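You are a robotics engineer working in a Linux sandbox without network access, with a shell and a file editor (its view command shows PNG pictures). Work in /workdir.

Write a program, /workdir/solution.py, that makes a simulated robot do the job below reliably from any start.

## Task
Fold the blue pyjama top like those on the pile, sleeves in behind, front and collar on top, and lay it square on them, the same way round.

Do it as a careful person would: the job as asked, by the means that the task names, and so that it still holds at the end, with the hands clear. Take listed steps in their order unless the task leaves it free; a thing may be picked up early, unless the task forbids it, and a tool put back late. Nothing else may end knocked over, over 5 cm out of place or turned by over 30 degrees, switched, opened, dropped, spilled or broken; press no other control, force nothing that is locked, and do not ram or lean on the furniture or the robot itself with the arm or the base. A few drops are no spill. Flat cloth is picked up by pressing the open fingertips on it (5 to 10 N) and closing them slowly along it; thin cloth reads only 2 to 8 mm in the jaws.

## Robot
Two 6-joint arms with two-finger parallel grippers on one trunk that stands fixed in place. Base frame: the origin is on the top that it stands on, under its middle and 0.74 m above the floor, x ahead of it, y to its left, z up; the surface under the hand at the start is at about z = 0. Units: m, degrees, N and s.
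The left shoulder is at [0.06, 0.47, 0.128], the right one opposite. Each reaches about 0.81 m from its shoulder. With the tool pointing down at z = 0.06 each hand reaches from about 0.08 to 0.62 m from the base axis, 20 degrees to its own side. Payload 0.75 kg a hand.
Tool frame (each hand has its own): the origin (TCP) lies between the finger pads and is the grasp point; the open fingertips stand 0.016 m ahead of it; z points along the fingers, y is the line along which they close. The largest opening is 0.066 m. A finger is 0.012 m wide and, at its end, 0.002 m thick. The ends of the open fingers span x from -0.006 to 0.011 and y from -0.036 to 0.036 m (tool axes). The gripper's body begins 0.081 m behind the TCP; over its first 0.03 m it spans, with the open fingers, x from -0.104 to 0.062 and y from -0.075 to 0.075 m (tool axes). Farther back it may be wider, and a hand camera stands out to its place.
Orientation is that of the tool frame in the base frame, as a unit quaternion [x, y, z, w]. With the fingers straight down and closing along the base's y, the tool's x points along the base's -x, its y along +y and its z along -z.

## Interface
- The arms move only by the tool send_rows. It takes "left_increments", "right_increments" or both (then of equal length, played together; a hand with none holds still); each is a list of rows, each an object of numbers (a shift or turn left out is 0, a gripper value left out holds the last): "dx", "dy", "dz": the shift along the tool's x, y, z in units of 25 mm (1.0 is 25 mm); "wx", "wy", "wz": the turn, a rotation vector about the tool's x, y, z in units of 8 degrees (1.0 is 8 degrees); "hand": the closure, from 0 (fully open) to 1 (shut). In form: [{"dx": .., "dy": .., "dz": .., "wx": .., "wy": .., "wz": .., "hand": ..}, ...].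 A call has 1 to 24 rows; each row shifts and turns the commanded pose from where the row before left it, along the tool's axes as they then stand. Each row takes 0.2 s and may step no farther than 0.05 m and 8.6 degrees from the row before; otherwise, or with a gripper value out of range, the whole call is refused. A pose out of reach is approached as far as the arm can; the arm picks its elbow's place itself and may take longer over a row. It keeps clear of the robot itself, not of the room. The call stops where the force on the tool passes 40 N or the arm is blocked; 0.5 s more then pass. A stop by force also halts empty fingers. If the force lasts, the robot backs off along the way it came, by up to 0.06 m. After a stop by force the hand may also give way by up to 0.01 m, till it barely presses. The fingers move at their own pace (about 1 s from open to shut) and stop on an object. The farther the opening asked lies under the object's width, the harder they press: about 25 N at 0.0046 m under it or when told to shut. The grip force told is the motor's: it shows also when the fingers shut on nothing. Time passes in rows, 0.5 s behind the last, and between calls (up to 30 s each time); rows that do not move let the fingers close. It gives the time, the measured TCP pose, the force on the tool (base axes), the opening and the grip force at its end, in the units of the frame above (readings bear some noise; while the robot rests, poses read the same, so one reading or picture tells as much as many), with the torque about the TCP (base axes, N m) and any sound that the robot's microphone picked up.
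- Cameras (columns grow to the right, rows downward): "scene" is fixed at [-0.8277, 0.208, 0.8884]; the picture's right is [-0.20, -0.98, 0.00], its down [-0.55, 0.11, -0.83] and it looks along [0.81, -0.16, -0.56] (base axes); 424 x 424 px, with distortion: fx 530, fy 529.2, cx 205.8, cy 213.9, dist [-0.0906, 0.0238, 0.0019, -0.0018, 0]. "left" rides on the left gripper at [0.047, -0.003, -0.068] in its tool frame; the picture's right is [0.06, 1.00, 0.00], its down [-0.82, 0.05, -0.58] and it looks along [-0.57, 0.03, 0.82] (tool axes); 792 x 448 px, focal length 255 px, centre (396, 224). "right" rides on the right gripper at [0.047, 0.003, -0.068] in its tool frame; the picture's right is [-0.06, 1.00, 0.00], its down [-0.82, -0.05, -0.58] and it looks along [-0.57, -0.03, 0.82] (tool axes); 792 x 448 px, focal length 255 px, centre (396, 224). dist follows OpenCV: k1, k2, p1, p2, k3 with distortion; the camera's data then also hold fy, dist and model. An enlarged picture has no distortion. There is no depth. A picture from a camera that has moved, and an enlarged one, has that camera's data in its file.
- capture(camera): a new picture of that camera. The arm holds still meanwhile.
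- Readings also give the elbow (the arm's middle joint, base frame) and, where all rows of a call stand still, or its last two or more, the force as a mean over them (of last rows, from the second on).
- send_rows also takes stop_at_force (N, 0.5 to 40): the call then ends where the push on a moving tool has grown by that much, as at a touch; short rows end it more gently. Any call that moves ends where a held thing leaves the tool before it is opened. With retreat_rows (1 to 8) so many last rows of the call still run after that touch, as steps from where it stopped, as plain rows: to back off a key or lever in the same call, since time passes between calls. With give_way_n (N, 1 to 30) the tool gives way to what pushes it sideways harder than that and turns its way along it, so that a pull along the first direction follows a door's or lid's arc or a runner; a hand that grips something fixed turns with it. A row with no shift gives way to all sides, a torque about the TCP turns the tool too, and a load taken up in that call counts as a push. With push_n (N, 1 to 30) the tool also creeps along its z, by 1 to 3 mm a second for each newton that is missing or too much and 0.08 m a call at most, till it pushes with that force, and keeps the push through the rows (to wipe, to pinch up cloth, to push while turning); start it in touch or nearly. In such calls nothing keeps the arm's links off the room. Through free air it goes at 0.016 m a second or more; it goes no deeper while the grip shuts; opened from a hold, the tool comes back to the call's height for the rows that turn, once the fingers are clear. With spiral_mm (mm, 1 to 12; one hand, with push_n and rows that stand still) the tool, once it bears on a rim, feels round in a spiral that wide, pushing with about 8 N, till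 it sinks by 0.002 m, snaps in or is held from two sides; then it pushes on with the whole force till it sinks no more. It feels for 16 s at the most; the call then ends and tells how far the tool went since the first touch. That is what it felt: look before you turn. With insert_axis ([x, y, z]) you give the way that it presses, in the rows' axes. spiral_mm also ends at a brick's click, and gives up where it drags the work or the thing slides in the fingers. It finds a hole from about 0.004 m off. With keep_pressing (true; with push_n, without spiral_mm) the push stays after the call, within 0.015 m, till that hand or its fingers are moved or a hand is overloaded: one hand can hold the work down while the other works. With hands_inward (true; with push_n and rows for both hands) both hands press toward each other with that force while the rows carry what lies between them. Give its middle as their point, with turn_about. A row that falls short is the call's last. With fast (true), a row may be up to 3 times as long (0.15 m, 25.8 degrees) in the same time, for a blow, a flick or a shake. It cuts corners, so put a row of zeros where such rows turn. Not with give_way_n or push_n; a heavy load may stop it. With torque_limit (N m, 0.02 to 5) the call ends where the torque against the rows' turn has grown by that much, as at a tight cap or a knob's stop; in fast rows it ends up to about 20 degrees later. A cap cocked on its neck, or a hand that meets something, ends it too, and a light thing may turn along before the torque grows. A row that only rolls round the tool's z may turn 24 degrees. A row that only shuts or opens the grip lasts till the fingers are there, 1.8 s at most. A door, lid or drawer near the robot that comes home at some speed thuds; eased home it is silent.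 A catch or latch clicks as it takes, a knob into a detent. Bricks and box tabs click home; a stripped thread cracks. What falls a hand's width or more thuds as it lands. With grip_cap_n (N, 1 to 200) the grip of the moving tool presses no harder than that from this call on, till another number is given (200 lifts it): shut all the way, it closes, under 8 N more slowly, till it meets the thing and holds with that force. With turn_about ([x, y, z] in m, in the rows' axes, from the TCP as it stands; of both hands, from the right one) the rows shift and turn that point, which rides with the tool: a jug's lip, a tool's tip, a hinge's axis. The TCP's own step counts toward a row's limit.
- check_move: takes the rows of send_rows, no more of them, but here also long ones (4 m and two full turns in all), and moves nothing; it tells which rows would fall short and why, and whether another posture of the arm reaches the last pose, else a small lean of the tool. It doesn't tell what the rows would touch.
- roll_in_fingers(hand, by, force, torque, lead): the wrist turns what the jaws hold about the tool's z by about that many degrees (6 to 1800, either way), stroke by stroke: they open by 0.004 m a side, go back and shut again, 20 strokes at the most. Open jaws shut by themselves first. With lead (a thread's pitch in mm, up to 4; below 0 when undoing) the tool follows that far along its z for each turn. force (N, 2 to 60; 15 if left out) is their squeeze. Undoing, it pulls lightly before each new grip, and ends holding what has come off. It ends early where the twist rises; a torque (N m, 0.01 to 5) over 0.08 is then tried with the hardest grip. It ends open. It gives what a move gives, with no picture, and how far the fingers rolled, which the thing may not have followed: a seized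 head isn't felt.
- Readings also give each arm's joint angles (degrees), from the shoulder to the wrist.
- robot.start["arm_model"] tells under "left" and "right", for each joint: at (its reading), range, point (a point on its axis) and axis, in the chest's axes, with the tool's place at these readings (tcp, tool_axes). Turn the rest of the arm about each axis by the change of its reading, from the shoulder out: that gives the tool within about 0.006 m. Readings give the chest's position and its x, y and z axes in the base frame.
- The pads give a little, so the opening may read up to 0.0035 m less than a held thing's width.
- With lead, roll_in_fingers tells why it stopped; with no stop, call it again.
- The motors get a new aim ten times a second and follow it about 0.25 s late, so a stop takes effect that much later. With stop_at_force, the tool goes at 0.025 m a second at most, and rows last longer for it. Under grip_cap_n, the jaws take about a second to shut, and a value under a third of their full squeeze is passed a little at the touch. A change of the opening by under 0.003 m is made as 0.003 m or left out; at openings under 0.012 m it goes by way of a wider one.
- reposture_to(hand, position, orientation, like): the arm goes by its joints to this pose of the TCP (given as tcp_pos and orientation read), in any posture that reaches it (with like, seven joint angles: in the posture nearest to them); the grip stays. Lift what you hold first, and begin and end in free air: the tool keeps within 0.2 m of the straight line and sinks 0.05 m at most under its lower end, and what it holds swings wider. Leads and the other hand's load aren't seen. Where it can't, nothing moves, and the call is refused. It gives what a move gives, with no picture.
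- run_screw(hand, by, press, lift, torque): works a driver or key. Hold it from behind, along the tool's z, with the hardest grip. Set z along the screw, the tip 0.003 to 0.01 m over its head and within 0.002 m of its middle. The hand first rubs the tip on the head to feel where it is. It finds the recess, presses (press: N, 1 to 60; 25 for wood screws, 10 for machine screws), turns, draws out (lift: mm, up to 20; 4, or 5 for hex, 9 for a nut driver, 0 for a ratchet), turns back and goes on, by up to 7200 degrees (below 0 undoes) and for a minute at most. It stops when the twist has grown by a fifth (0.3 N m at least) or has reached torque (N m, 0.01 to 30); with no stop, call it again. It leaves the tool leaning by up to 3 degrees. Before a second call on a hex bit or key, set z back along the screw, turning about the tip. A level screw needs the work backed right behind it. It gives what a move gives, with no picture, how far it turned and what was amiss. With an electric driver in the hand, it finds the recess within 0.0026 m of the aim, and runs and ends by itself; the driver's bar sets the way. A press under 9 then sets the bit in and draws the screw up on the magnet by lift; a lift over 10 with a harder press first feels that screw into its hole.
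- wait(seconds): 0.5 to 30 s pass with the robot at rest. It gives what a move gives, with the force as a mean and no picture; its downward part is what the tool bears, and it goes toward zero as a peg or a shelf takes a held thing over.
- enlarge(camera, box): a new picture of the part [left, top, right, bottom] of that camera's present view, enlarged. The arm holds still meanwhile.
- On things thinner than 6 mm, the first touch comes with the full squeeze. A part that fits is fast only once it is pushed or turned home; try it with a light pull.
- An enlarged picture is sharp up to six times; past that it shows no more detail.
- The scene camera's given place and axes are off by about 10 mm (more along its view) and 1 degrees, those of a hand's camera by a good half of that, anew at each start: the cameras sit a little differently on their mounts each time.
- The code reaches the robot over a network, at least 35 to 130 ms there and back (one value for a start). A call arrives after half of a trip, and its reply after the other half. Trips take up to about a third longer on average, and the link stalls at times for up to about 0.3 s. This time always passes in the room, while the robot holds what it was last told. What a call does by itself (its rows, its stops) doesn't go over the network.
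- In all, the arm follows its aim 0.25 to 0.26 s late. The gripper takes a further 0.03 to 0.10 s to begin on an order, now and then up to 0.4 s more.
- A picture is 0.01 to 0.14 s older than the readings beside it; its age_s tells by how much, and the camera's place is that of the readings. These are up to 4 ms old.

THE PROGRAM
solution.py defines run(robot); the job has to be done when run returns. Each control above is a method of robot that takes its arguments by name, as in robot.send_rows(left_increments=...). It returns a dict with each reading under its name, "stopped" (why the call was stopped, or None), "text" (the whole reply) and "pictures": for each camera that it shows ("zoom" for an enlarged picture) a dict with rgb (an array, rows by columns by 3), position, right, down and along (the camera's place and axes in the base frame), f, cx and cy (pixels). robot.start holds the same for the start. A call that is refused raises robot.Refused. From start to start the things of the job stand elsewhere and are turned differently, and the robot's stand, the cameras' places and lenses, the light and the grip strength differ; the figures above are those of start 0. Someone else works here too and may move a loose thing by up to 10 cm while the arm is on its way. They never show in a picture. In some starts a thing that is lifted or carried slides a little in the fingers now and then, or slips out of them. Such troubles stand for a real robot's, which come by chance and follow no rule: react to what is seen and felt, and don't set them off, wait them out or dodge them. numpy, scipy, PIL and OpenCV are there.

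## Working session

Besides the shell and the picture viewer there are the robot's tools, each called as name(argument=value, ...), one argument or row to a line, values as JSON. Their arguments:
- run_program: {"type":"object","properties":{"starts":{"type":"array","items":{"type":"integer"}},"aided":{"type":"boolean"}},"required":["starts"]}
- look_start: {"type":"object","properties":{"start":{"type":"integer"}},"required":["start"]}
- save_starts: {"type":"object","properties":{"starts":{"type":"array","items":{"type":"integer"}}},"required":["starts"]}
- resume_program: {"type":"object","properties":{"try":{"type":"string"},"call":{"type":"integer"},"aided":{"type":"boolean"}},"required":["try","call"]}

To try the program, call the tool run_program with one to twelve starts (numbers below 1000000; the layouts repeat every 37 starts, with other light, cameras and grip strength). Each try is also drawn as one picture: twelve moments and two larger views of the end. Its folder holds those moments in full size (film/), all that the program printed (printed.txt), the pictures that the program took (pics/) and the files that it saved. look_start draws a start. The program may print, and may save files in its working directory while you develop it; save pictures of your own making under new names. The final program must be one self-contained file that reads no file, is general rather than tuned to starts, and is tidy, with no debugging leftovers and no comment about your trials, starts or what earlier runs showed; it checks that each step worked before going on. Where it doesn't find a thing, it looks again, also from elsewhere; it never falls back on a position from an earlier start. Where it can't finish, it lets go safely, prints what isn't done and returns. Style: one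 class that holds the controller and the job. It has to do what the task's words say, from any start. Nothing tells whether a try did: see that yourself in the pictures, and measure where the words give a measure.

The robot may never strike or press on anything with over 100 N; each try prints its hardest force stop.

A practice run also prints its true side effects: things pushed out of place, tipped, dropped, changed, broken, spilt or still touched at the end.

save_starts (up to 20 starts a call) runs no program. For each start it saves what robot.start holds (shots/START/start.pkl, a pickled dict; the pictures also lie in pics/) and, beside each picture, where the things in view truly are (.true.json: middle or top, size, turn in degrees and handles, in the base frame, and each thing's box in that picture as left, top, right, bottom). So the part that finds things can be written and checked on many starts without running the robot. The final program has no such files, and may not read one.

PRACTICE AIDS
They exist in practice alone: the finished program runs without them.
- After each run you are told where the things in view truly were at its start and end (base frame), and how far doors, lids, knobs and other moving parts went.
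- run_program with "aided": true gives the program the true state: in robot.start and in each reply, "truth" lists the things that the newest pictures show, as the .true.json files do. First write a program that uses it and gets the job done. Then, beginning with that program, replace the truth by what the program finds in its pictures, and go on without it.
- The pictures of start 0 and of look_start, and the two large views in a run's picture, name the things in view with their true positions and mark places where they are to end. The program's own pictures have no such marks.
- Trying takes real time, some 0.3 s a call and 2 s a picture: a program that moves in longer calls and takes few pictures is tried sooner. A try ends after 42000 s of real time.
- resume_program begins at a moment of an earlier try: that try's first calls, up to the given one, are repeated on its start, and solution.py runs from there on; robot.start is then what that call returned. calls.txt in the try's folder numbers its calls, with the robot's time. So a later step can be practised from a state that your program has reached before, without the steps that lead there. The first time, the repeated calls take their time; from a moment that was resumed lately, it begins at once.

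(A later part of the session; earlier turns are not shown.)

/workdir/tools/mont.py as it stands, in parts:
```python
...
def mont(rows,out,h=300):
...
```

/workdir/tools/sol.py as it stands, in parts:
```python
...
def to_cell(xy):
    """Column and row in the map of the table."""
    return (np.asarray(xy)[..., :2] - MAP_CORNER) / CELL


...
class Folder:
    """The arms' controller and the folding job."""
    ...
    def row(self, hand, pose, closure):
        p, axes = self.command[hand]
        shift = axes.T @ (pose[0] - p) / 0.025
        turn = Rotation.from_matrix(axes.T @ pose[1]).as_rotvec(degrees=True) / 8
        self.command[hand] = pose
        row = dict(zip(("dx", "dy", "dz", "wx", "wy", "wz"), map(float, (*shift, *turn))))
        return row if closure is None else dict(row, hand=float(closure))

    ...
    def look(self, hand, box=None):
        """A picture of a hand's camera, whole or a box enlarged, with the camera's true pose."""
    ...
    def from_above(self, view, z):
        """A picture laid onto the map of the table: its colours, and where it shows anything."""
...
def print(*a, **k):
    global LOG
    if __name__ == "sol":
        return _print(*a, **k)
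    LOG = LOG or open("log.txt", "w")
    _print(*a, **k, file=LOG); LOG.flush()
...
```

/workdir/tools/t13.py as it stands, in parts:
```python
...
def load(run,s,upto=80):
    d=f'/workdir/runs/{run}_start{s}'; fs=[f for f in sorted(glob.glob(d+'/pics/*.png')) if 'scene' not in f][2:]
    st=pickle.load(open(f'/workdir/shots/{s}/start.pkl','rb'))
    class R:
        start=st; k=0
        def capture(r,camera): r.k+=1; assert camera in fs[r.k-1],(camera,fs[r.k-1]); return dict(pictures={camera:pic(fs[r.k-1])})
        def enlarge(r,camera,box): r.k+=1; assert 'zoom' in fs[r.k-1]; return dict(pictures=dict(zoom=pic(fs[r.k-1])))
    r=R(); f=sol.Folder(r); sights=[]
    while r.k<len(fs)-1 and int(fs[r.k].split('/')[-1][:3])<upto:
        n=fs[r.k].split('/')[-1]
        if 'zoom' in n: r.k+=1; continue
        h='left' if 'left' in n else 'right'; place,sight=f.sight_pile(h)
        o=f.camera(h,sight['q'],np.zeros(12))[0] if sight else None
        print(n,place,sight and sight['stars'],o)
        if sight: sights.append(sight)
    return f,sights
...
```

```bash
cd /workdir && cat src/e13.py | cut -c1-220; for d in runs/016_* runs/017_*; do echo == $d $(head -1 $d/log.txt | cut -c1-150); grep "press\|pinch\|^TOP" $d/log.txt | sed -e "s/'origin.*'length'/len/; s/'hem.*//; s/wall=[0-9]*//" | cut -c1-170; done
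```

```text
STARTS = [111, 112, 113, 114, 115, 116, 117, 118, 119, 120, 123, 125]
PINCH = [dict(NECK_TURN=t, NECK_OPENING=o, NECK_FORCE=F) for t in (0, 90) for F in (2.5, 6.0) for o in (0.018, 0.024, 0.03)]
SPR = [dict(EASE=0.02), dict(EASE=0.035), dict(EASE=0.05), dict(EASE=0.0, HALF_MOST=0.35)]
PLAN = {n: {**PINCH[k], **SPR[k % 4]} for k, n in enumerate(STARTS)}
def experiment(f):
    V = PLAN.get(f.number(), {}); globals().update({k: v for k, v in V.items() if k.isupper()}); print(V)
    if not f.resumed:
        f.calibrate(); f.side = 1 if f.pile[1] > 0 else -1
        f.tag = "heap"; m = f.survey([0.3, -0.08 * f.side]); f.edge = far_edge(m); print("edge", f.edge)
    y, toward = -0.14 * f.side, -f.side
    if not f.resumed:
        stand = np.array([min(0.26, f.edge - 0.12), 0.205 * f.side, 90 + 90 * f.side])
        f.locate_pile(SIDES[f.side < 0]); f.pile_home = f.pile.copy()
        print("OUT", f.slide_pile(stand, 0.022), f.true_pile())
        f.tag = "heap"; f.survey([0.3, y])
    top = measure_top(f.cloth, f.mosaic, np.array([toward, 0.0])) if f.resumed else None
    for k in range(2):
        if good_top(top): break
        print("spread", f.spread(y, toward)); f.tag = "L"; top = f.see_top(y, toward); tell_top(top)
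    if not good_top(top): return
    for k in range(2):
        held = f.align(top); print("align", held); f.tag = "A"; top = f.see_top(y, toward); tell_top(top)
        if held or not good_top(top): break
        globals().update(NECK_OPENING=NECK_OPENING + 0.006)
    if not (good_top(top) and abs(top["length"] - top["star"] - COLLAR) < 0.02 and 0.185 < top["length"] < 0.22): return
    f.spot_pile(); print("pile", f.pile, f.true_pile())
    print("fold", f.fold_onto_pile(top)); f.finish()
== runs/016_start111 {'NECK_TURN': 0, 'NECK_OPENING': 0.018, 'NECK_FORCE': 2.5, 'EASE': 0.02}
[pinch True] #114 t=133.8  | l [0.157 0.248 0.019] e[5. 1. 9.] F[1.8, 1.2, 7.2] g3.7 | r [0.226 0.028 0.02 ] e[-0. -4.  7.] F[-2.7, -5.8, 8.8] g4.4
TOP {len: 0.234, 'star': 0.061, 'skew': 0.002, 'waves': [0.001, 0.004], 
[pinch False] #141 t=167.7  | l [0.345 0.279 0.024] e[1. 0. 9.] F[-0.2, -1.7, 4.6] g1.5 | r [0.35  0.097 0.024] e[-0. -4.  7.] F[-1.1, -1.1, 6.1] g0.0
TOP {len: 0.23, 'star': 0.06, 'skew': 0.011, 'waves': [0.001, 0.004], 
[pinch True] #154 t=187.3  | l [0.343 0.283 0.021] e[1. 1. 8.] F[-0.2, 0.1, 5.0] g1.9 | r [0.351 0.099 0.024] e[-0. -4.  7.] F[1.2, 2.4, 6.9] g5.9
TOP {len: 0.2, 'star': 0.089, 'skew': 0.01, 'waves': [0.001, 0.004], 
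[pinch True] #174 t=216.1  | l [0.405 0.098 0.021] e[1. 1. 8.] F[1.7, -1.6, 8.8] g3.7 | r [0.256 0.088 0.023] e[ 2. -3.  9.] F[-2.0, -3.4, 9.4] g3.7
== runs/016_start112 {'NECK_TURN': 0, 'NECK_OPENING': 0.024, 'NECK_FORCE': 2.5, 'EASE': 0.035}
[pinch True] #121 t=134.7  | l [ 0.281 -0.069  0.021] e[-7.  1.  7.] F[-7.5, 10.3, 7.7] g5.0 | r [ 0.378 -0.282  0.018] e[ 3. -1.  8.] F[-0.8, -1.8, 9.5] g4.0
TOP {len: 0.231, 'star': 0.06, 'skew': 0.022, 'waves': [0.001, 0.005], 
[pinch False] #147 t=170.5  | l [ 0.269 -0.094  0.024] e[2. 7. 6.] F[1.3, -4.9, 5.4] g5.4 | r [ 0.281 -0.279  0.021] e[5. 0. 8.] F[-0.4, 0.9, 4.8] g0.0
TOP {len: 0.227, 'star': 0.059, 'skew': 0.043, 'waves': [0.002, 0.005], 
[pinch False] #160 t=193.8  | l [ 0.271 -0.092  0.024] e[3. 9. 5.] F[-0.3, 1.1, 5.5] g4.3 | r [ 0.282 -0.279  0.021] e[ 6. -0.  8.] F[-0.3, 0.3, 4.5] g0.0
TOP {len: 0.229, 'star': 0.059, 'skew': 0.029, 'waves': [0.002, 0.005], 
== runs/016_start113 {'NECK_TURN': 0, 'NECK_OPENING': 0.03, 'NECK_FORCE': 2.5, 'EASE': 0.05}
[pinch True] #135 t=159.1  | l [ 0.113 -0.064  0.023] e[ 4. -5. 10.] F[1.7, 1.6, 8.5] g6.3 | r [ 0.264 -0.219  0.016] e[ 1. -3.  7.] F[-1.0, -0.8, 0.9] g4.0
TOP {len: 0.228, 'star': 0.064, 'skew': -0.032, 'waves': [0.001, 0.006], 
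[pinch True] #161 t=196.0  | l [ 0.254 -0.104  0.025] e[ 3. -3.  9.] F[-2.6, 6.9, 4.5] g3.8 | r [ 0.264 -0.28   0.022] e[ 4. -1.  9.] F[0.5, 0.1, 6.1] g1.9
TOP {len: 0.2, 'star': 0.089, 'skew': -0.034, 'waves': [0.003, 0.009], 
== runs/016_start114 {'NECK_TURN': 0, 'NECK_OPENING': 0.018, 'NECK_FORCE': 6.0, 'EASE': 0.0, 'HALF_MOST': 0.35}
[pinch True] #114 t=126.0  | l [0.083 0.278 0.017] e[0. 0. 0.] F[-0.7, 2.2, 10.4] g3.0 | r [0.261 0.132 0.019] e[0. 0. 0.] F[-2.3, -5.7, 0.7] g5.7
TOP {len: 0.234, 'star': 0.061, 'skew': -0.01, 'waves': [0.002, 0.003], 
[pinch False] #138 t=159.5  | l [0.397 0.278 0.019] e[ 0. -2.  8.] F[3.6, -2.5, 10.1] g0.0 | r [0.409 0.112 0.022] e[ 4.  9. 15.] F[-6.5, -11.1, 8.8] g0.0
TOP {len: 0.227, 'star': 0.06, 'skew': -0.046, 'waves': [0.002, 0.006], 
[pinch False] #151 t=174.8  | l [0.396 0.281 0.02 ] e[-1. -3.  8.] F[-1.1, 0.1, 9.1] g0.0 | r [0.41  0.115 0.023] e[ 2.  8. 14.] F[-8.0, -10.7, 8.7] g0.0
TOP {len: 0.224, 'star': 0.06, 'skew': -0.041, 'waves': [0.001, 0.007], 
== runs/016_start115 {'NECK_TURN': 0, 'NECK_OPENING': 0.024, 'NECK_FORCE': 6.0, 'EASE': 0.02}
[pinch True] #121 t=143.4  | l [ 0.147 -0.046  0.019] e[-8.  1.  8.] F[-6.6, 7.2, 9.9] g5.9 | r [ 0.222 -0.262  0.016] e[ 4. -1.  8.] F[-2.1, -2.8, 9.9] g4.3
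TOP {len: 0.214, 'star': 0.057, 'skew': -0.103, 'waves': [0.008, 0.004], 
[pinch True] #147 t=178.1  | l [ 0.292 -0.082  0.022] e[4. 4. 7.] F[-2.1, 6.4, 8.8] g2.2 | r [ 0.285 -0.268  0.021] e[ 5. -2.  8.] F[0.4, -0.4, 11.5] g1.6
TOP {len: 0.196, 'star': 0.089, 'skew': -0.069, 'waves': [0.009, 0.004], 
== runs/016_start116 {'NECK_TURN': 0, 'NECK_OPENING': 0.03, 'NECK_FORCE': 6.0, 'EASE': 0.035}
[pinch True] #122 t=142.9  | l [ 0.116 -0.095  0.019] e[ 1.  0. -0.] F[0.5, 0.4, -0.1] g3.4 | r [ 0.158 -0.321  0.018] e[ 0. -1.  1.] F[0.8, 1.0, 0.2] g5.4
TOP {len: 0.23, 'star': 0.06, 'skew': -0.025, 'waves': [0.003, 0.014], 
[pinch True] #149 t=180.7  | l [ 0.247 -0.119  0.022] e[ 4. -5. 11.] F[-3.1, 11.1, 7.7] g3.8 | r [ 0.258 -0.286  0.021] e[4. 3. 8.] F[3.4, 2.3, 10.1] g6.2
TOP {len: 0.201, 'star': 0.089, 'skew': -0.063, 'waves': [0.005, 0.008], 
== runs/016_start117 {'NECK_TURN': 90, 'NECK_OPENING': 0.018, 'NECK_FORCE': 2.5, 'EASE': 0.05}
[pinch True] #107 t=107.5  | l [0.129 0.316 0.017] e[ 4. -1.  7.] F[-0.2, 0.1, 22.3] g4.1 | r [0.25  0.138 0.018] e[ 1. -1.  8.] F[-7.8, -18.3, 8.0] g5.2
TOP {len: 0.233, 'star': 0.06, 'skew': 0.066, 'waves': [0.006, 0.039], 
[pinch True] #130 t=137.7  | l [0.445 0.4   0.017] e[4. 0. 8.] F[-1.7, 2.6, 8.2] g3.3 | r [ 0.262 -0.096  0.025] e[6. 0. 9.] F[-0.5, -2.0, 6.9] g4.2
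TOP {len: 0.228, 'star': 0.145, 'skew': 0.338, 'waves': [0.002, 0.018], 
== runs/016_start118 {'NECK_TURN': 90, 'NECK_OPENING': 0.024, 'NECK_FORCE': 2.5, 'EASE': 0.0, 'HALF_MOST': 0.35}
[pinch True] #127 t=153.8  | l [0.205 0.003 0.019] e[1. 0. 9.] F[-2.2, 6.0, 9.3] g5.0 | r [ 0.351 -0.164  0.016] e[ 1. -1.  8.] F[-0.9, -2.9, 8.7] g5.0
TOP {len: 0.227, 'star': 0.063, 'skew': -0.019, 'waves': [0.001, 0.005], 
[pinch True] #151 t=188.6  | l [ 0.277 -0.107  0.022] e[-1. -3.  8.] F[2.3, -12.2, 7.2] g3.2 | r [ 0.287 -0.276  0.02 ] e[3. 3. 8.] F[1.4, 0.7, 5.0] g3.8
TOP {len: 0.2, 'star': 0.089, 'skew': -0.03, 'waves': [0.002, 0.004], 
== runs/016_start119 {'NECK_TURN': 90, 'NECK_OPENING': 0.03, 'NECK_FORCE': 2.5, 'EASE': 0.02}
[pinch True] #135 t=164.7  | l [ 0.154 -0.058  0.019] e[-5.  1.  7.] F[-3.5, -0.5, 13.1] g4.8 | r [ 0.302 -0.235  0.014] e[ 4. -4.  7.] F[-1.6, -1.7, 3.2] g3.5
TOP None
[pinch False] #162 t=207.0  | l [0.362 0.096 0.02 ] e[4. 2. 8.] F[0.8, 0.9, 10.3] g0.0 | r [ 0.283 -0.447  0.016] e[ 6. -2.  8.] F[-0.1, -3.0, 10.4] g2.6
TOP None
== runs/016_start120 {'NECK_TURN': 90, 'NECK_OPENING': 0.018, 'NECK_FORCE': 6.0, 'EASE': 0.035}
[pinch True] #129 t=147.1  | l [0.214 0.034 0.016] e[-0. -0. -0.] F[0.2, -1.7, 1.8] g4.8 | r [ 0.321 -0.162  0.015] e[0. 0. 0.] F[-0.2, -1.2, 0.4] g4.8
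TOP {len: 0.226, 'star': 0.065, 'skew': -0.035, 'waves': [0.002, 0.004], 
[pinch False] #156 t=184.3  | l [ 0.28  -0.094  0.018] e[ 0. -4.  9.] F[1.7, -10.4, 8.6] g0.0 | r [ 0.284 -0.263  0.018] e[3. 3. 8.] F[-1.2, 0.0, 8.3] g2.3
TOP {len: 0.227, 'star': 0.065, 'skew': -0.032, 'waves': [0.002, 0.005], 
[pinch False] #169 t=203.7  | l [ 0.282 -0.093  0.018] e[ 0. -4.  9.] F[-2.4, 7.0, 8.2] g0.0 | r [ 0.285 -0.261  0.018] e[3. 4. 8.] F[2.1, 3.3, 8.7] g5.5
TOP {len: 0.226, 'star': 0.064, 'skew': -0.008, 'waves': [0.0, 0.005], 
== runs/016_start123 {'NECK_TURN': 90, 'NECK_OPENING': 0.024, 'NECK_FORCE': 6.0, 'EASE': 0.05}
[pinch True] #121 t=145.8  | l [0.014 0.226 0.016] e[3. 1. 9.] F[-2.6, 0.8, 11.2] g6.2 | r [0.158 0.046 0.021] e[ 6. -2.  7.] F[1.0, -5.4, 10.0] g4.7
TOP {len: 0.235, 'star': 0.06, 'skew': 0.022, 'waves': [0.002, 0.008], 
[pinch False] #149 t=183.6  | l [0.367 0.295 0.019] e[ 5. -1.  8.] F[0.9, -1.8, 11.8] g0.0 | r [0.382 0.121 0.026] e[ 2.  1. 13.] F[-6.4, -14.0, 7.7] g0.0
TOP {len: 0.233, 'star': 0.06, 'skew': 0.026, 'waves': [0.002, 0.019], 
== runs/016_start125 {'NECK_TURN': 90, 'NECK_OPENING': 0.03, 'NECK_FORCE': 6.0, 'EASE': 0.0, 'HALF_MOST': 0.35}
[pinch True] #121 t=132.5  | l [ 0.241 -0.041  0.021] e[-9. -2.  7.] F[-7.6, 2.4, 9.2] g4.8 | r [ 0.338 -0.247  0.015] e[ 2. -3.  7.] F[-6.1, -8.6, 15.4] g3.6
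TOP {len: 0.229, 'star': 0.064, 'skew': -0.045, 'waves': [0.002, 0.006], 
[pinch True] #145 t=168.9  | l [ 0.287 -0.096  0.023] e[ 1. -2.  9.] F[-3.1, 6.3, 8.6] g4.7 | r [ 0.294 -0.269  0.019] e[6. 2. 8.] F[-0.7, 2.0, 8.2] g3.6
TOP {len: 0.198, 'star': 0.09, 'skew': -0.046, 'waves': [0.002, 0.003], 
== runs/017_start149 {}
      press #121 66 {'left': 4.8, 'right': 3.3}
[pinch True] #121 t=149.4  | l [ 0.285 -0.071  0.02 ] e[-1. -2.  9.] F[-5.7, 11.3, 6.6] g4.8 | r [ 0.375 -0.284  0.017] e[ 1. -3.  7.] F[-3.0, -5.0, 15.9] g3.3
TOP {len: 0.232, 'star': 0.062, 'skew': -0.018, 'waves': [0.002, 0.004], 
      press #142 30 {'left': 6.3, 'right': 6.3}
[pinch True] #142 t=186.1  | l [ 0.286 -0.081  0.023] e[ 4. -3. 10.] F[-1.7, 4.4, 7.9] g6.3 | r [ 0.287 -0.254  0.021] e[3. 0. 8.] F[0.7, 0.2, 6.3] g6.3
TOP {len: 0.199, 'star': 0.073, 'skew': -0.106, 'waves': [0.003, 0.003], 
      press #160 45 {'left': 7.0, 'right': 4.1}
[pinch True] #160 t=214.4  | l [ 0.361 -0.074  0.023] e[ 4. -6. 10.] F[2.2, -9.9, 13.0] g7.0 | r [ 0.227 -0.062  0.022] e[ 3.  2. 12.] F[-0.4, -1.4, 10.0] g4.1
== runs/017_start151 {'PLEATS': [[(-0.035, 0.085, 0.5, 0), (0.07, 0.07, 0.4, 0)], [(-0.05, 0.01, 0.275, 0), (-0.115, 0, 0.205, 0)], [(-0.09, 0, 0.18, 0), (-0.02, 0, 0.125,
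      press #114 66 {'left': 2.4, 'right': 4.8}
[pinch True] #114 t=131.7  | l [0.078 0.278 0.016] e[1. 2. 8.] F[0.5, 1.6, 10.6] g2.4 | r [0.271 0.131 0.024] e[ 3. -3.  7.] F[3.6, 5.9, 10.2] g4.8
TOP {len: 0.233, 'star': 0.061, 'skew': -0.019, 'waves': [0.002, 0.003], 
      press #135 30 {'left': 0.0, 'right': 5.1}
      press #138 35 {'left': 0.0}
      press #141 40 {'left': 0.9}
[pinch False] #141 t=181.1  | l [0.403 0.255 0.019] e[-0. -2.  8.] F[1.3, -2.1, 6.4] g0.9 | r [0.415 0.074 0.027] e[ 2. -1.  9.] F[1.2, 1.5, 7.0] g4.8
TOP {len: 0.226, 'star': 0.061, 'skew': -0.053, 'waves': [0.003, 0.005], 
      press #154 30 {'left': 0.0, 'right': 3.0}
      press #157 35 {'left': 0.0}
      press #160 40 {'left': 0.0}
[pinch False] #160 t=214.4  | l [0.407 0.259 0.018] e[ 0. -1.  8.] F[-1.6, 0.7, 7.5] g0.0 | r [0.423 0.08  0.027] e[2. 1. 9.] F[-4.0, -4.0, 7.1] g3.0
TOP {len: 0.226, 'star': 0.061, 'skew': -0.023, 'waves': [0.002, 0.019], 
== runs/017_start152 {}
      press #113 66 {'left': 21.8, 'right': 21.4}
[pinch True] #114 t=128.3  | l [ 0.15  -0.044  0.018] e[ 1. -0.  0.] F[0.6, 0.0, 0.4] g4.8 | r [ 0.216 -0.262  0.017] e[1. 1. 0.] F[3.0, 0.1, 2.1] g4.1
TOP {len: 0.228, 'star': 0.06, 'skew': -0.069, 'waves': [0.007, 0.003], 
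      press #135 30 {'left': 5.1, 'right': 4.4}
[pinch True] #135 t=163.7  | l [ 0.262 -0.077  0.021] e[ 2. -4.  9.] F[-1.2, 5.2, 7.4] g5.1 | r [ 0.262 -0.251  0.022] e[6. 2. 9.] F[2.8, 1.2, 6.4] g4.4
TOP {len: 0.199, 'star': 0.087, 'skew': -0.045, 'waves': [0.005, 0.002], 
      press #153 45 {'left': 7.1, 'right': 4.4}
[pinch True] #153 t=190.7  | l [ 0.349 -0.074  0.022] e[-0. -7.  8.] F[-5.3, 12.1, 7.6] g7.1 | r [ 0.204 -0.062  0.022] e[ 4.  2. 11.] F[-0.6, -2.7, 8.6] g4.4
== runs/017_start155 {'PLEATS': [[(-0.035, 0.085, 0.5, 0), (0.07, 0.07, 0.4, 0)], [(-0.05, 0.01, 0.275, 0), (-0.115, 0, 0.205, 0)], [(-0.085, 0, 0.195, 0), (-0.01, 0, 0.16
      press #114 66 {'left': 5.0, 'right': 4.8}
[pinch True] #114 t=128.2  | l [ 0.203 -0.001  0.02 ] e[-1. -2.  9.] F[-1.9, 1.5, 9.6] g5.0 | r [ 0.352 -0.167  0.015] e[ 1. -3.  7.] F[-3.4, -4.3, 8.0] g4.8
TOP {len: 0.231, 'star': 0.063, 'skew': -0.05, 'waves': [0.002, 0.005], 
      press #135 30 {'left': 5.6, 'right': 2.2}
[pinch True] #135 t=163.1  | l [ 0.296 -0.069  0.023] e[ 2. -2.  9.] F[0.6, -1.0, 5.6] g5.6 | r [ 0.296 -0.248  0.02 ] e[ 6. -1.  8.] F[0.2, -2.7, 6.6] g2.2
TOP {len: 0.2, 'star': 0.089, 'skew': -0.08, 'waves': [0.002, 0.004], 
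      press #153 45 {'left': 4.5, 'right': 4.5}
[pinch True] #153 t=186.5  | l [ 0.385 -0.059  0.024] e[-0. -2.  8.] F[0.6, -4.1, 12.5] g4.5 | r [ 0.24  -0.051  0.021] e[ 5.  2. 11.] F[-0.8, -1.8, 11.4] g4.5
== runs/017_start158 {'PLEATS': [[(-0.035, 0.085, 0.5, 0), (0.07, 0.07, 0.4, 0)], [(-0.05, 0.01, 0.275, 0), (-0.115, 0, 0.205, 0)], [(-0.09, 0, 0.18, 0), (-0.02, 0, 0.125,
      press #121 66 {'left': 44.1, 'right': 42.0}
[pinch True] #122 t=138.3  | l [0.149 0.156 0.018] e[ 0. -0.  0.] F[0.8, -1.6, 0.3] g3.6 | r [ 0.21  -0.059  0.019] e[1. 0. 0.] F[0.7, 0.6, 0.5] g4.5
TOP {len: 0.23, 'star': 0.062, 'skew': -0.032, 'waves': [0.003, 0.003], 
      press #143 30 {'left': 0.0, 'right': 5.1}
      press #146 35 {'left': 0.0}
      press #149 40 {'left': 0.0}
[pinch False] #149 t=191.9  | l [0.387 0.253 0.02 ] e[-2. -3.  8.] F[1.2, -2.6, 8.0] g0.0 | r [0.398 0.082 0.023] e[ 1.  5. 11.] F[-1.8, -4.4, 8.7] g5.1
TOP {len: 0.224, 'star': 0.061, 'skew': -0.05, 'waves': [0.002, 0.003], 
      press #162 30 {'left': 0.3, 'right': 4.2}
      press #165 35 {'left': 0.0}
      press #168 40 {'left': 1.5}
[pinch True] #168 t=232.5  | l [0.391 0.258 0.02 ] e[-1. -2.  8.] F[-2.1, 1.0, 6.6] g1.5 | r [0.405 0.087 0.023] e[ 2.  5. 11.] F[-3.1, -4.0, 8.9] g4.2
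TOP {len: 0.206, 'star': 0.076, 'skew': 0.029, 'waves': [0.004, 0.004], 
      press #186 45 {'left': 5.1, 'right': 5.1}
[pinch True] #186 t=255.9  | l [0.441 0.073 0.02 ] e[2. 0. 8.] F[1.9, -1.4, 11.2] g5.1 | r [0.303 0.066 0.022] e[3. 6. 9.] F[-2.6, -4.2, 8.5] g5.1
== runs/017_start159 {'PLEATS': [[(-0.035, 0.07500000000000001, 0.5, np.float64(-0.025)), (0.07, 0.060000000000000005, 0.4, np.float64(-0.020000000000000004))], [(-0.05, 0
== runs/017_start162 {}
      press #121 66 {'left': 5.7, 'right': 4.2}
[pinch True] #121 t=143.4  | l [ 0.241 -0.046  0.023] e[-7. -5.  9.] F[-7.6, 8.9, 7.9] g5.7 | r [ 0.335 -0.245  0.015] e[-0. -3.  8.] F[-4.1, -4.6, 5.8] g4.2
TOP {len: 0.22, 'star': 0.065, 'skew': -0.061, 'waves': [0.003, 0.007], 
      press #142 30 {'left': 3.2, 'right': 0.0}
      press #145 35 {'right': 2.2}
[pinch True] #145 t=181.7  | l [ 0.304 -0.076  0.027] e[ 6. -2.  9.] F[2.9, -5.0, 6.1] g3.2 | r [ 0.297 -0.254  0.02 ] e[5. 0. 8.] F[-1.9, -2.4, 7.1] g2.2
TOP {len: 0.199, 'star': 0.09, 'skew': -0.063, 'waves': [0.003, 0.005], 
      press #163 45 {'left': 7.0, 'right': 3.4}
[pinch True] #163 t=209.7  | l [ 0.405 -0.069  0.027] e[ 5. -5. 11.] F[-6.1, 10.0, 8.8] g7.0 | r [ 0.256 -0.06   0.021] e[ 4.  1. 13.] F[-0.2, -2.4, 10.0] g3.4
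== runs/017_start163 {'PLEATS': [[(-0.035, 0.085, 0.5, 0), (0.07, 0.07, 0.4, 0)], [(-0.05, 0.01, 0.275, 0), (-0.115, 0, 0.205, 0)], [(-0.085, 0, 0.195, 0), (-0.01, 0, 0.16
      press #192 66 {'left': 20.4, 'right': 22.7}
[pinch True] #193 t=196.6  | l [0.299 0.036 0.018] e[-0.  0.  0.] F[-0.4, -0.7, -0.2] g5.1 | r [ 0.319 -0.182  0.02 ] e[-0. -0.  0.] F[1.5, 0.8, 0.9] g4.0
TOP {len: 0.232, 'star': 0.064, 'skew': -0.039, 'waves': [0.001, 0.006], 
      press #214 30 {'left': 5.0, 'right': 5.0}
[pinch True] #214 t=230.7  | l [ 0.308 -0.076  0.021] e[ 2. -5. 10.] F[-0.2, 4.4, 7.7] g5.0 | r [ 0.312 -0.242  0.021] e[4. 4. 7.] F[2.2, -0.6, 6.9] g5.0
TOP {len: 0.202, 'star': 0.089, 'skew': -0.062, 'waves': [0.001, 0.004], 
      press #232 45 {'left': 6.8, 'right': 4.3}
[pinch True] #232 t=258.4  | l [ 0.402 -0.068  0.021] e[ 1. -8. 10.] F[2.2, -7.9, 9.2] g6.8 | r [ 0.255 -0.054  0.023] e[ 3.  4. 13.] F[-0.7, -4.0, 11.0] g4.3
== runs/017_start164 {'PLEATS': [[(-0.035, 0.07500000000000001, 0.5, np.float64(-0.025)), (0.07, 0.060000000000000005, 0.4, np.float64(-0.020000000000000004))], [(-0.05, 0
      press #122 66 {'left': 0.0, 'right': 4.6}
      press #125 66 {'left': 0.0}
[pinch False] #125 t=138.0  | l [0.126 0.288 0.02 ] e[ 2. -2.  8.] F[0.3, -0.1, 4.2] g0.0 | r [0.168 0.04  0.018] e[ 1. -3.  7.] F[-3.4, -8.7, 11.4] g4.6
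TOP None
      press #139 66 {'left': 0.0, 'right': 4.9}
      press #142 66 {'left': 0.0}
[pinch False] #142 t=165.8  | l [0.124 0.289 0.019] e[ 2. -2.  8.] F[0.3, -0.2, 3.9] g0.0 | r [0.281 0.044 0.019] e[ 4. -4.  6.] F[-2.1, -7.6, 9.9] g4.9
TOP None
== runs/017_start171 {'PLEATS': [[(-0.035, 0.085, 0.5, 0), (0.07, 0.07, 0.4, 0)], [(-0.05, 0.01, 0.275, 0), (-0.115, 0, 0.205, 0)], [(-0.09, 0, 0.18, 0), (-0.02, 0, 0.125,
      press #115 66 {'left': 4.9, 'right': 6.5}
[pinch True] #115 t=131.2  | l [0.047 0.281 0.017] e[ 2. -3.  8.] F[2.1, -1.8, 11.2] g4.9 | r [0.22  0.131 0.019] e[ 3. -6.  6.] F[-4.8, -12.0, 5.7] g6.5
TOP {len: 0.234, 'star': 0.064, 'skew': 0.077, 'waves': [0.017, 0.004], 
      press #136 66 {'left': 4.2, 'right': 2.3}
[pinch True] #136 t=164.3  | l [0.255 0.411 0.018] e[ 2. -3.  9.] F[1.0, -1.5, 10.0] g4.2 | r [ 0.339 -0.087  0.025] e[ 6. -2.  7.] F[-0.5, -1.7, 8.0] g2.3
TOP {len: 0.2, 'star': 0.053, 'skew': 0.071, 'waves': [0.002, 0.008], 
      press #157 30 {'left': 6.1, 'right': 6.1}
[pinch True] #157 t=198.2  | l [0.438 0.165 0.022] e[ 1. -4.  9.] F[1.1, -2.0, 6.5] g6.1 | r [ 0.449 -0.015  0.024] e[ 3. -2.  8.] F[2.3, 3.6, 6.4] g6.1
TOP {len: 0.178, 'star': 0.062, 'skew': 0.009, 'waves': [0.002, 0.005], 
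      press #171 30 {'left': 6.5, 'right': 0.0}
      press #174 35 {'right': 0.0}
      press #177 40 {'right': 2.3}
[pinch True] #177 t=234.9  | l [0.478 0.158 0.023] e[ 0. -3.  9.] F[0.9, -1.5, 6.7] g6.5 | r [ 0.48  -0.023  0.021] e[ 3. -4.  7.] F[-5.8, -5.7, 7.4] g2.3
TOP {len: 0.172, 'star': 0.062, 'skew': 0.077, 'waves': [0.015, 0.006], 
== runs/017_start173 {'PLEATS': [[(-0.035, 0.085, 0.5, 0), (0.07, 0.07, 0.4, 0)], [(-0.05, 0.01, 0.275, 0), (-0.115, 0, 0.205, 0)], [(-0.085, 0, 0.195, 0), (-0.01, 0, 0.16
== runs/017_start179 {'PLEATS': [[(-0.035, 0.07500000000000001, 0.5, np.float64(-0.025)), (0.07, 0.060000000000000005, 0.4, np.float64(-0.020000000000000004))], [(-0.05, 0
      press #128 66 {'left': 5.0, 'right': 4.0}
[pinch True] #128 t=146.6  | l [ 0.213 -0.004  0.02 ] e[5. 1. 9.] F[0.7, 5.7, 9.3] g5.0 | r [ 0.335 -0.186  0.014] e[ 1. -1.  8.] F[-3.6, -4.3, 7.6] g4.0
TOP {len: 0.225, 'star': 0.065, 'skew': -0.055, 'waves': [0.003, 0.005], 
      press #149 30 {'left': 4.3, 'right': 2.0}
[pinch True] #149 t=180.3  | l [ 0.305 -0.072  0.023] e[ 6. -2.  9.] F[-1.3, 6.2, 6.8] g4.3 | r [ 0.299 -0.248  0.02 ] e[6. 1. 9.] F[-1.2, -2.0, 7.9] g2.0
TOP {len: 0.2, 'star': 0.088, 'skew': -0.057, 'waves': [0.002, 0.006], 
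      press #167 45 {'left': 5.0, 'right': 3.6}
[pinch True] #167 t=201.7  | l [ 0.405 -0.068  0.025] e[ 4. -6. 11.] F[-0.8, -0.5, 10.2] g5.0 | r [ 0.255 -0.057  0.021] e[ 6.  3. 14.] F[-1.6, -3.7, 9.7] g3.6
```

```bash
cd /workdir && python3 - <<'E'
import sys,glob,re; sys.path.insert(0,'tools')
from sol import *; from mont import mont
rows=[];row=[]
for run,s in (('017',151),('017',158),('016',114),('016',112),('017',149),('017',163)):
    d=f'runs/{run}_start{s}'; log=open(d+'/log.txt').read()
    P=[[np.array(m.split(),float) for m in re.findall(r'\| [lr] \[([^\]]*)\]',l)] for l in log.split('\n') if l.startswith('[pinch')][1]
    for f in [sorted(glob.glob(d+'/m*_L.png'))[0],sorted(glob.glob(d+'/m*_A.png'))[0]]:
        im=cv2.imread(f); c=to_cell((P[0]+P[1])/2); K=3
        M=np.array([[0,-K,K*c[1]+300],[-K,0,K*c[0]+170]],float); o=cv2.warpAffine(im,M,(600,400),flags=cv2.INTER_CUBIC); o=(o*1.5).clip(0,255).astype('u1')
        for p in P:
            for dy in (-.015,.015):
                a,b=[tuple((M@[*to_cell(p[:2]+[dx,dy]),1]).round().astype(int).tolist()) for dx in (-.006,.006)]; cv2.line(o,a,b,(0,0,255),1)
        cv2.putText(o,f'{s} {f[-5]}',(5,20),0,.6,(0,0,255)); row.append(o)
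    if len(row)==4: rows.append(row); row=[]
mont(rows,'v/m.png',320)
E
```

```text
(no output)
```

View /workdir/v/m.png

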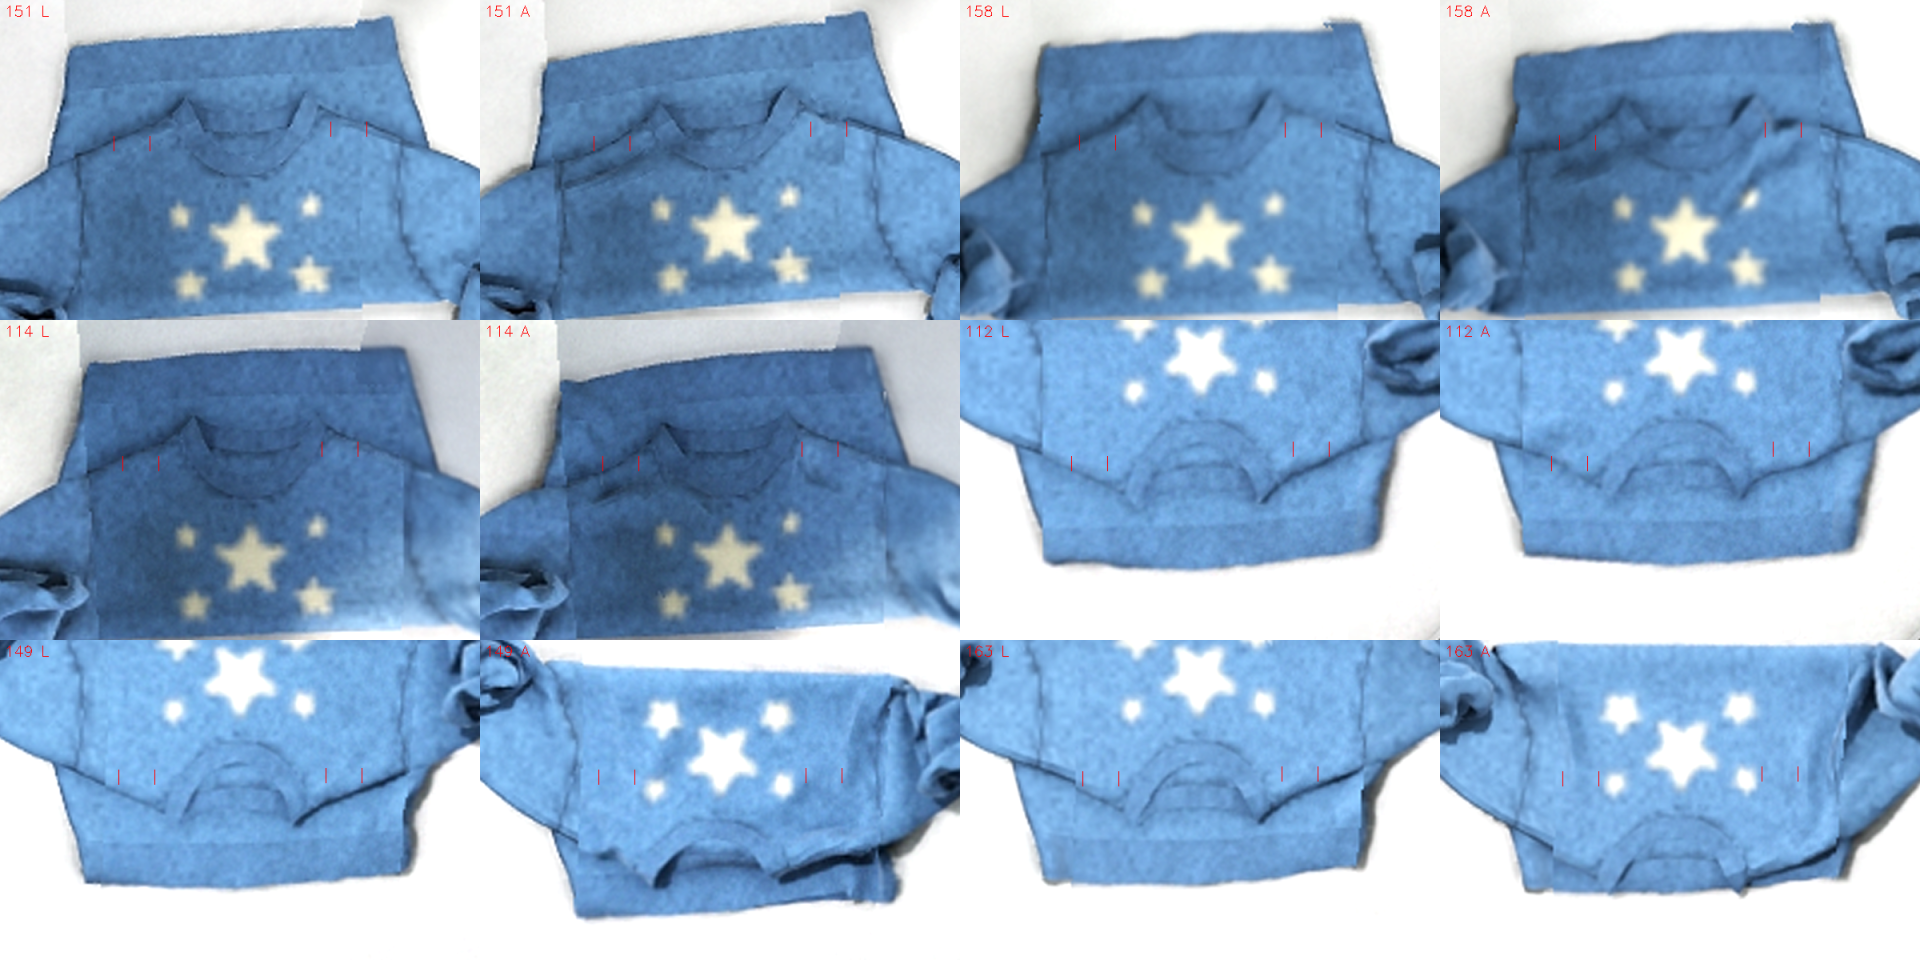

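```bash
cd /workdir && ls runs/017_start164 | tr '\n' ' '; grep -v "seen\|^push" runs/017_start164/log.txt | cut -c1-250 | tail -22; cat > tools/replay.py <<'E'
"""Offline views from a try's pictures."""
import sys,glob,json,pickle,numpy as np,cv2
sys.path.insert(0,'/workdir/tools'); import sol
def folder(run,s,k=-1):
    d=f'/workdir/runs/{run}_start{s}'; c=pickle.load(open(sorted(glob.glob(d+'/k*.pkl'))[k],'rb'))
    f=sol.Folder.__new__(sol.Folder); f.__dict__.update(c); f.brightest={h:v.astype('f4')/100 for h,v in c['brightest'].items()}; f.dir=d; f.mosaic=f.mosaic.astype('f4')/180
    return f
def picture(path):
    j=json.load(open(path[:-4]+'.json'))
    return dict(rgb=cv2.imread(path)[...,::-1].copy(),position=np.array(j['position']),right=j['right'],down=j['down'],along=j['along'],f=j['f'],cx=j['cx'],cy=j['cy'])
def view(f,path,hand=None):
    hand=hand or ('left' if 'left' in path.split('/')[-1] else 'right'); pic=picture(path)
    class R:
        def capture(s,camera): return dict(pictures={hand:pic})
    f.robot=R(); return sol.Folder.look(f,hand)
def pics_of_call(d):
    """call number -> picture path"""
    calls=[l.split() for l in open(d+'/calls.txt')]; fs=[p for p in sorted(glob.glob(d+'/pics/*.png')) if not p.split('/')[-1].startswith('000')]
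    ns=[int(c[0]) for c in calls if c[3] in ('capture','enlarge')]
    return dict(zip(ns,fs))
def survey_views(run,s,k):
    f=folder(run,s,k); P=pics_of_call(f.dir); return f,[view(f,P[n]) for n in sorted(P) if n<=f.n][-4:] if 0 else [view(f,P[n]) for n in [n for n in sorted(P) if n<=f.n][-4:]]
E
python3 - <<'E'
import sys; sys.path.insert(0,'/workdir/tools')
from replay import *; from sol import *; from mont import mont
rows=[]
for k in (1,2):
    f,V=survey_views('017',164,k); row=[]
    for v in V:
        rgb,shown=f.from_above(v,0.004); im=np.ascontiguousarray((rgb*shown[...,None]*200).clip(0,255).astype('u1')[...,::-1])
        cv2.drawContours(im,cv2.findContours(f.cloth.astype('u1'),0,1)[0],-1,(0,140,255),1); print(v['origin'])
        row.append(np.ascontiguousarray(im.transpose(1,0,2)[::-1,::-1][130:370,130:400]))
    rows.append(row); rows.append([v['rgb'][...,::-1][:,130:660].copy() for v in V])
mont(rows,'/workdir/v/m.png',330)
E
```

```text
calls.txt film film.png k079_58.4.pkl k119_126.0.pkl k136_148.7.pkl k153_176.1.pkl log.txt m079_heap.png m119_heap.png m136_L.png m153_L.png pics printed.txt s079_heap.jpg s119_heap.jpg s136_L.jpg s153_L.jpg solution.py misses [0.07 0.06 0.05 0.05 0.09 0.05 0.08 0.04 0.05 0.03 0.04 0.07 0.04 0.03] pile [  0.231  -0.287 -91.589] true [  0.234  -0.289 -92.   ]
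[heap] #79 t=58.4 wall=66 | l [0.304 0.4   0.339] e[ 3. -1. -2.] F[5.6, -2.6, 5.4] g66.1 | r [ 0.303 -0.088  0.354] e[ 0. -0.  1.] F[-5.0, -7.5, -8.0] g66.1
      truth [[0.205, 0.239, 0.004], [0.162, 0.034, 0.002], [0.145, 0.144, 0.001], [0.134, 0.16, 0.001]] [0.215, 0.107, 0.002] 0.102 [[0.075, 0.194, 0.032], [0.148, 0.034, 0.035], [0.231, 0.098, 0.01], [0.164, 0.279, 0.011]]
edge 0.56
OUT True [ 0.264 -0.199  7.   ]
[heap] #119 t=126.0 wall=163 | l [0.304 0.435 0.339] e[ 3. -2. -2.] F[5.9, -1.3, 6.7] g66.1 | r [ 0.302 -0.084  0.356] e[-1. -1. -1.] F[-5.2, -8.4, -6.9] g66.1
      truth [[0.205, 0.239, 0.004], [0.162, 0.034, 0.002], [0.145, 0.144, 0.001], [0.134, 0.16, 0.001]] [0.215, 0.107, 0.002] 0.102 [[0.075, 0.194, 0.032], [0.148, 0.034, 0.035], [0.231, 0.098, 0.01], [0.164, 0.279, 0.011]]
      press #122 66 {'left': 0.0, 'right': 4.6}
      press #125 66 {'left': 0.0}
[pinch False] #125 t=138.0 wall=442 | l [0.126 0.288 0.02 ] e[ 2. -2.  8.] F[0.3, -0.1, 4.2] g0.0 | r [0.168 0.04  0.018] e[ 1. -3.  7.] F[-3.4, -8.7, 11.4] g4.6
spread False
[L] #136 t=148.7 wall=667 | l [0.302 0.436 0.341] e[ 1. -0.  0.] F[5.3, -1.4, 5.0] g65.4 | r [ 0.303 -0.084  0.362] e[-0. -1.  4.] F[-1.1, -0.9, 1.6] g65.7
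      truth [[0.205, 0.239, 0.004], [0.27, 0.039, 0.004], [0.145, 0.144, 0.001], [0.134, 0.16, 0.001]] [0.219, 0.108, 0.003] 0.1 [[0.075, 0.193, 0.033], [0.275, 0.033, 0.004], [0.303, 0.073, 0.005], [0.164, 0.279, 0.011]]
TOP None
      press #139 66 {'left': 0.0, 'right': 4.9}
      press #142 66 {'left': 0.0}
[pinch False] #142 t=165.8 wall=1241 | l [0.124 0.289 0.019] e[ 2. -2.  8.] F[0.3, -0.2, 3.9] g0.0 | r [0.281 0.044 0.019] e[ 4. -4.  6.] F[-2.1, -7.6, 9.9] g4.9
   #143 send_rows []: stopped in row 6 (left hand): the force on the tool passed its limit at 49 N (the readings are from after the stop); the commanded pose is now the measured one
spread False
[L] #153 t=176.1 wall=1476 | l [0.306 0.437 0.337] e[ 5.  0. -4.] F[6.1, -1.6, 6.3] g65.7 | r [ 0.303 -0.089  0.363] e[ 0. -6.  6.] F[-5.2, -6.7, -7.0] g65.7
      truth [[0.205, 0.239, 0.004], [0.277, 0.046, 0.004], [0.145, 0.144, 0.001], [0.134, 0.16, 0.001]] [0.218, 0.108, 0.002] 0.1 [[0.075, 0.193, 0.033], [0.215, 0.052, 0.009], [0.305, 0.077, 0.007], [0.158, 0.279, 0.006]]
TOP None
[0.301 0.245 0.405]
[ 0.298 -0.253  0.415]
[0.3   0.482 0.409]
[ 0.299 -0.149  0.414]
[0.294 0.255 0.416]
[ 0.303 -0.246  0.41 ]
[0.299 0.483 0.412]
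[ 0.299 -0.149  0.419]
```

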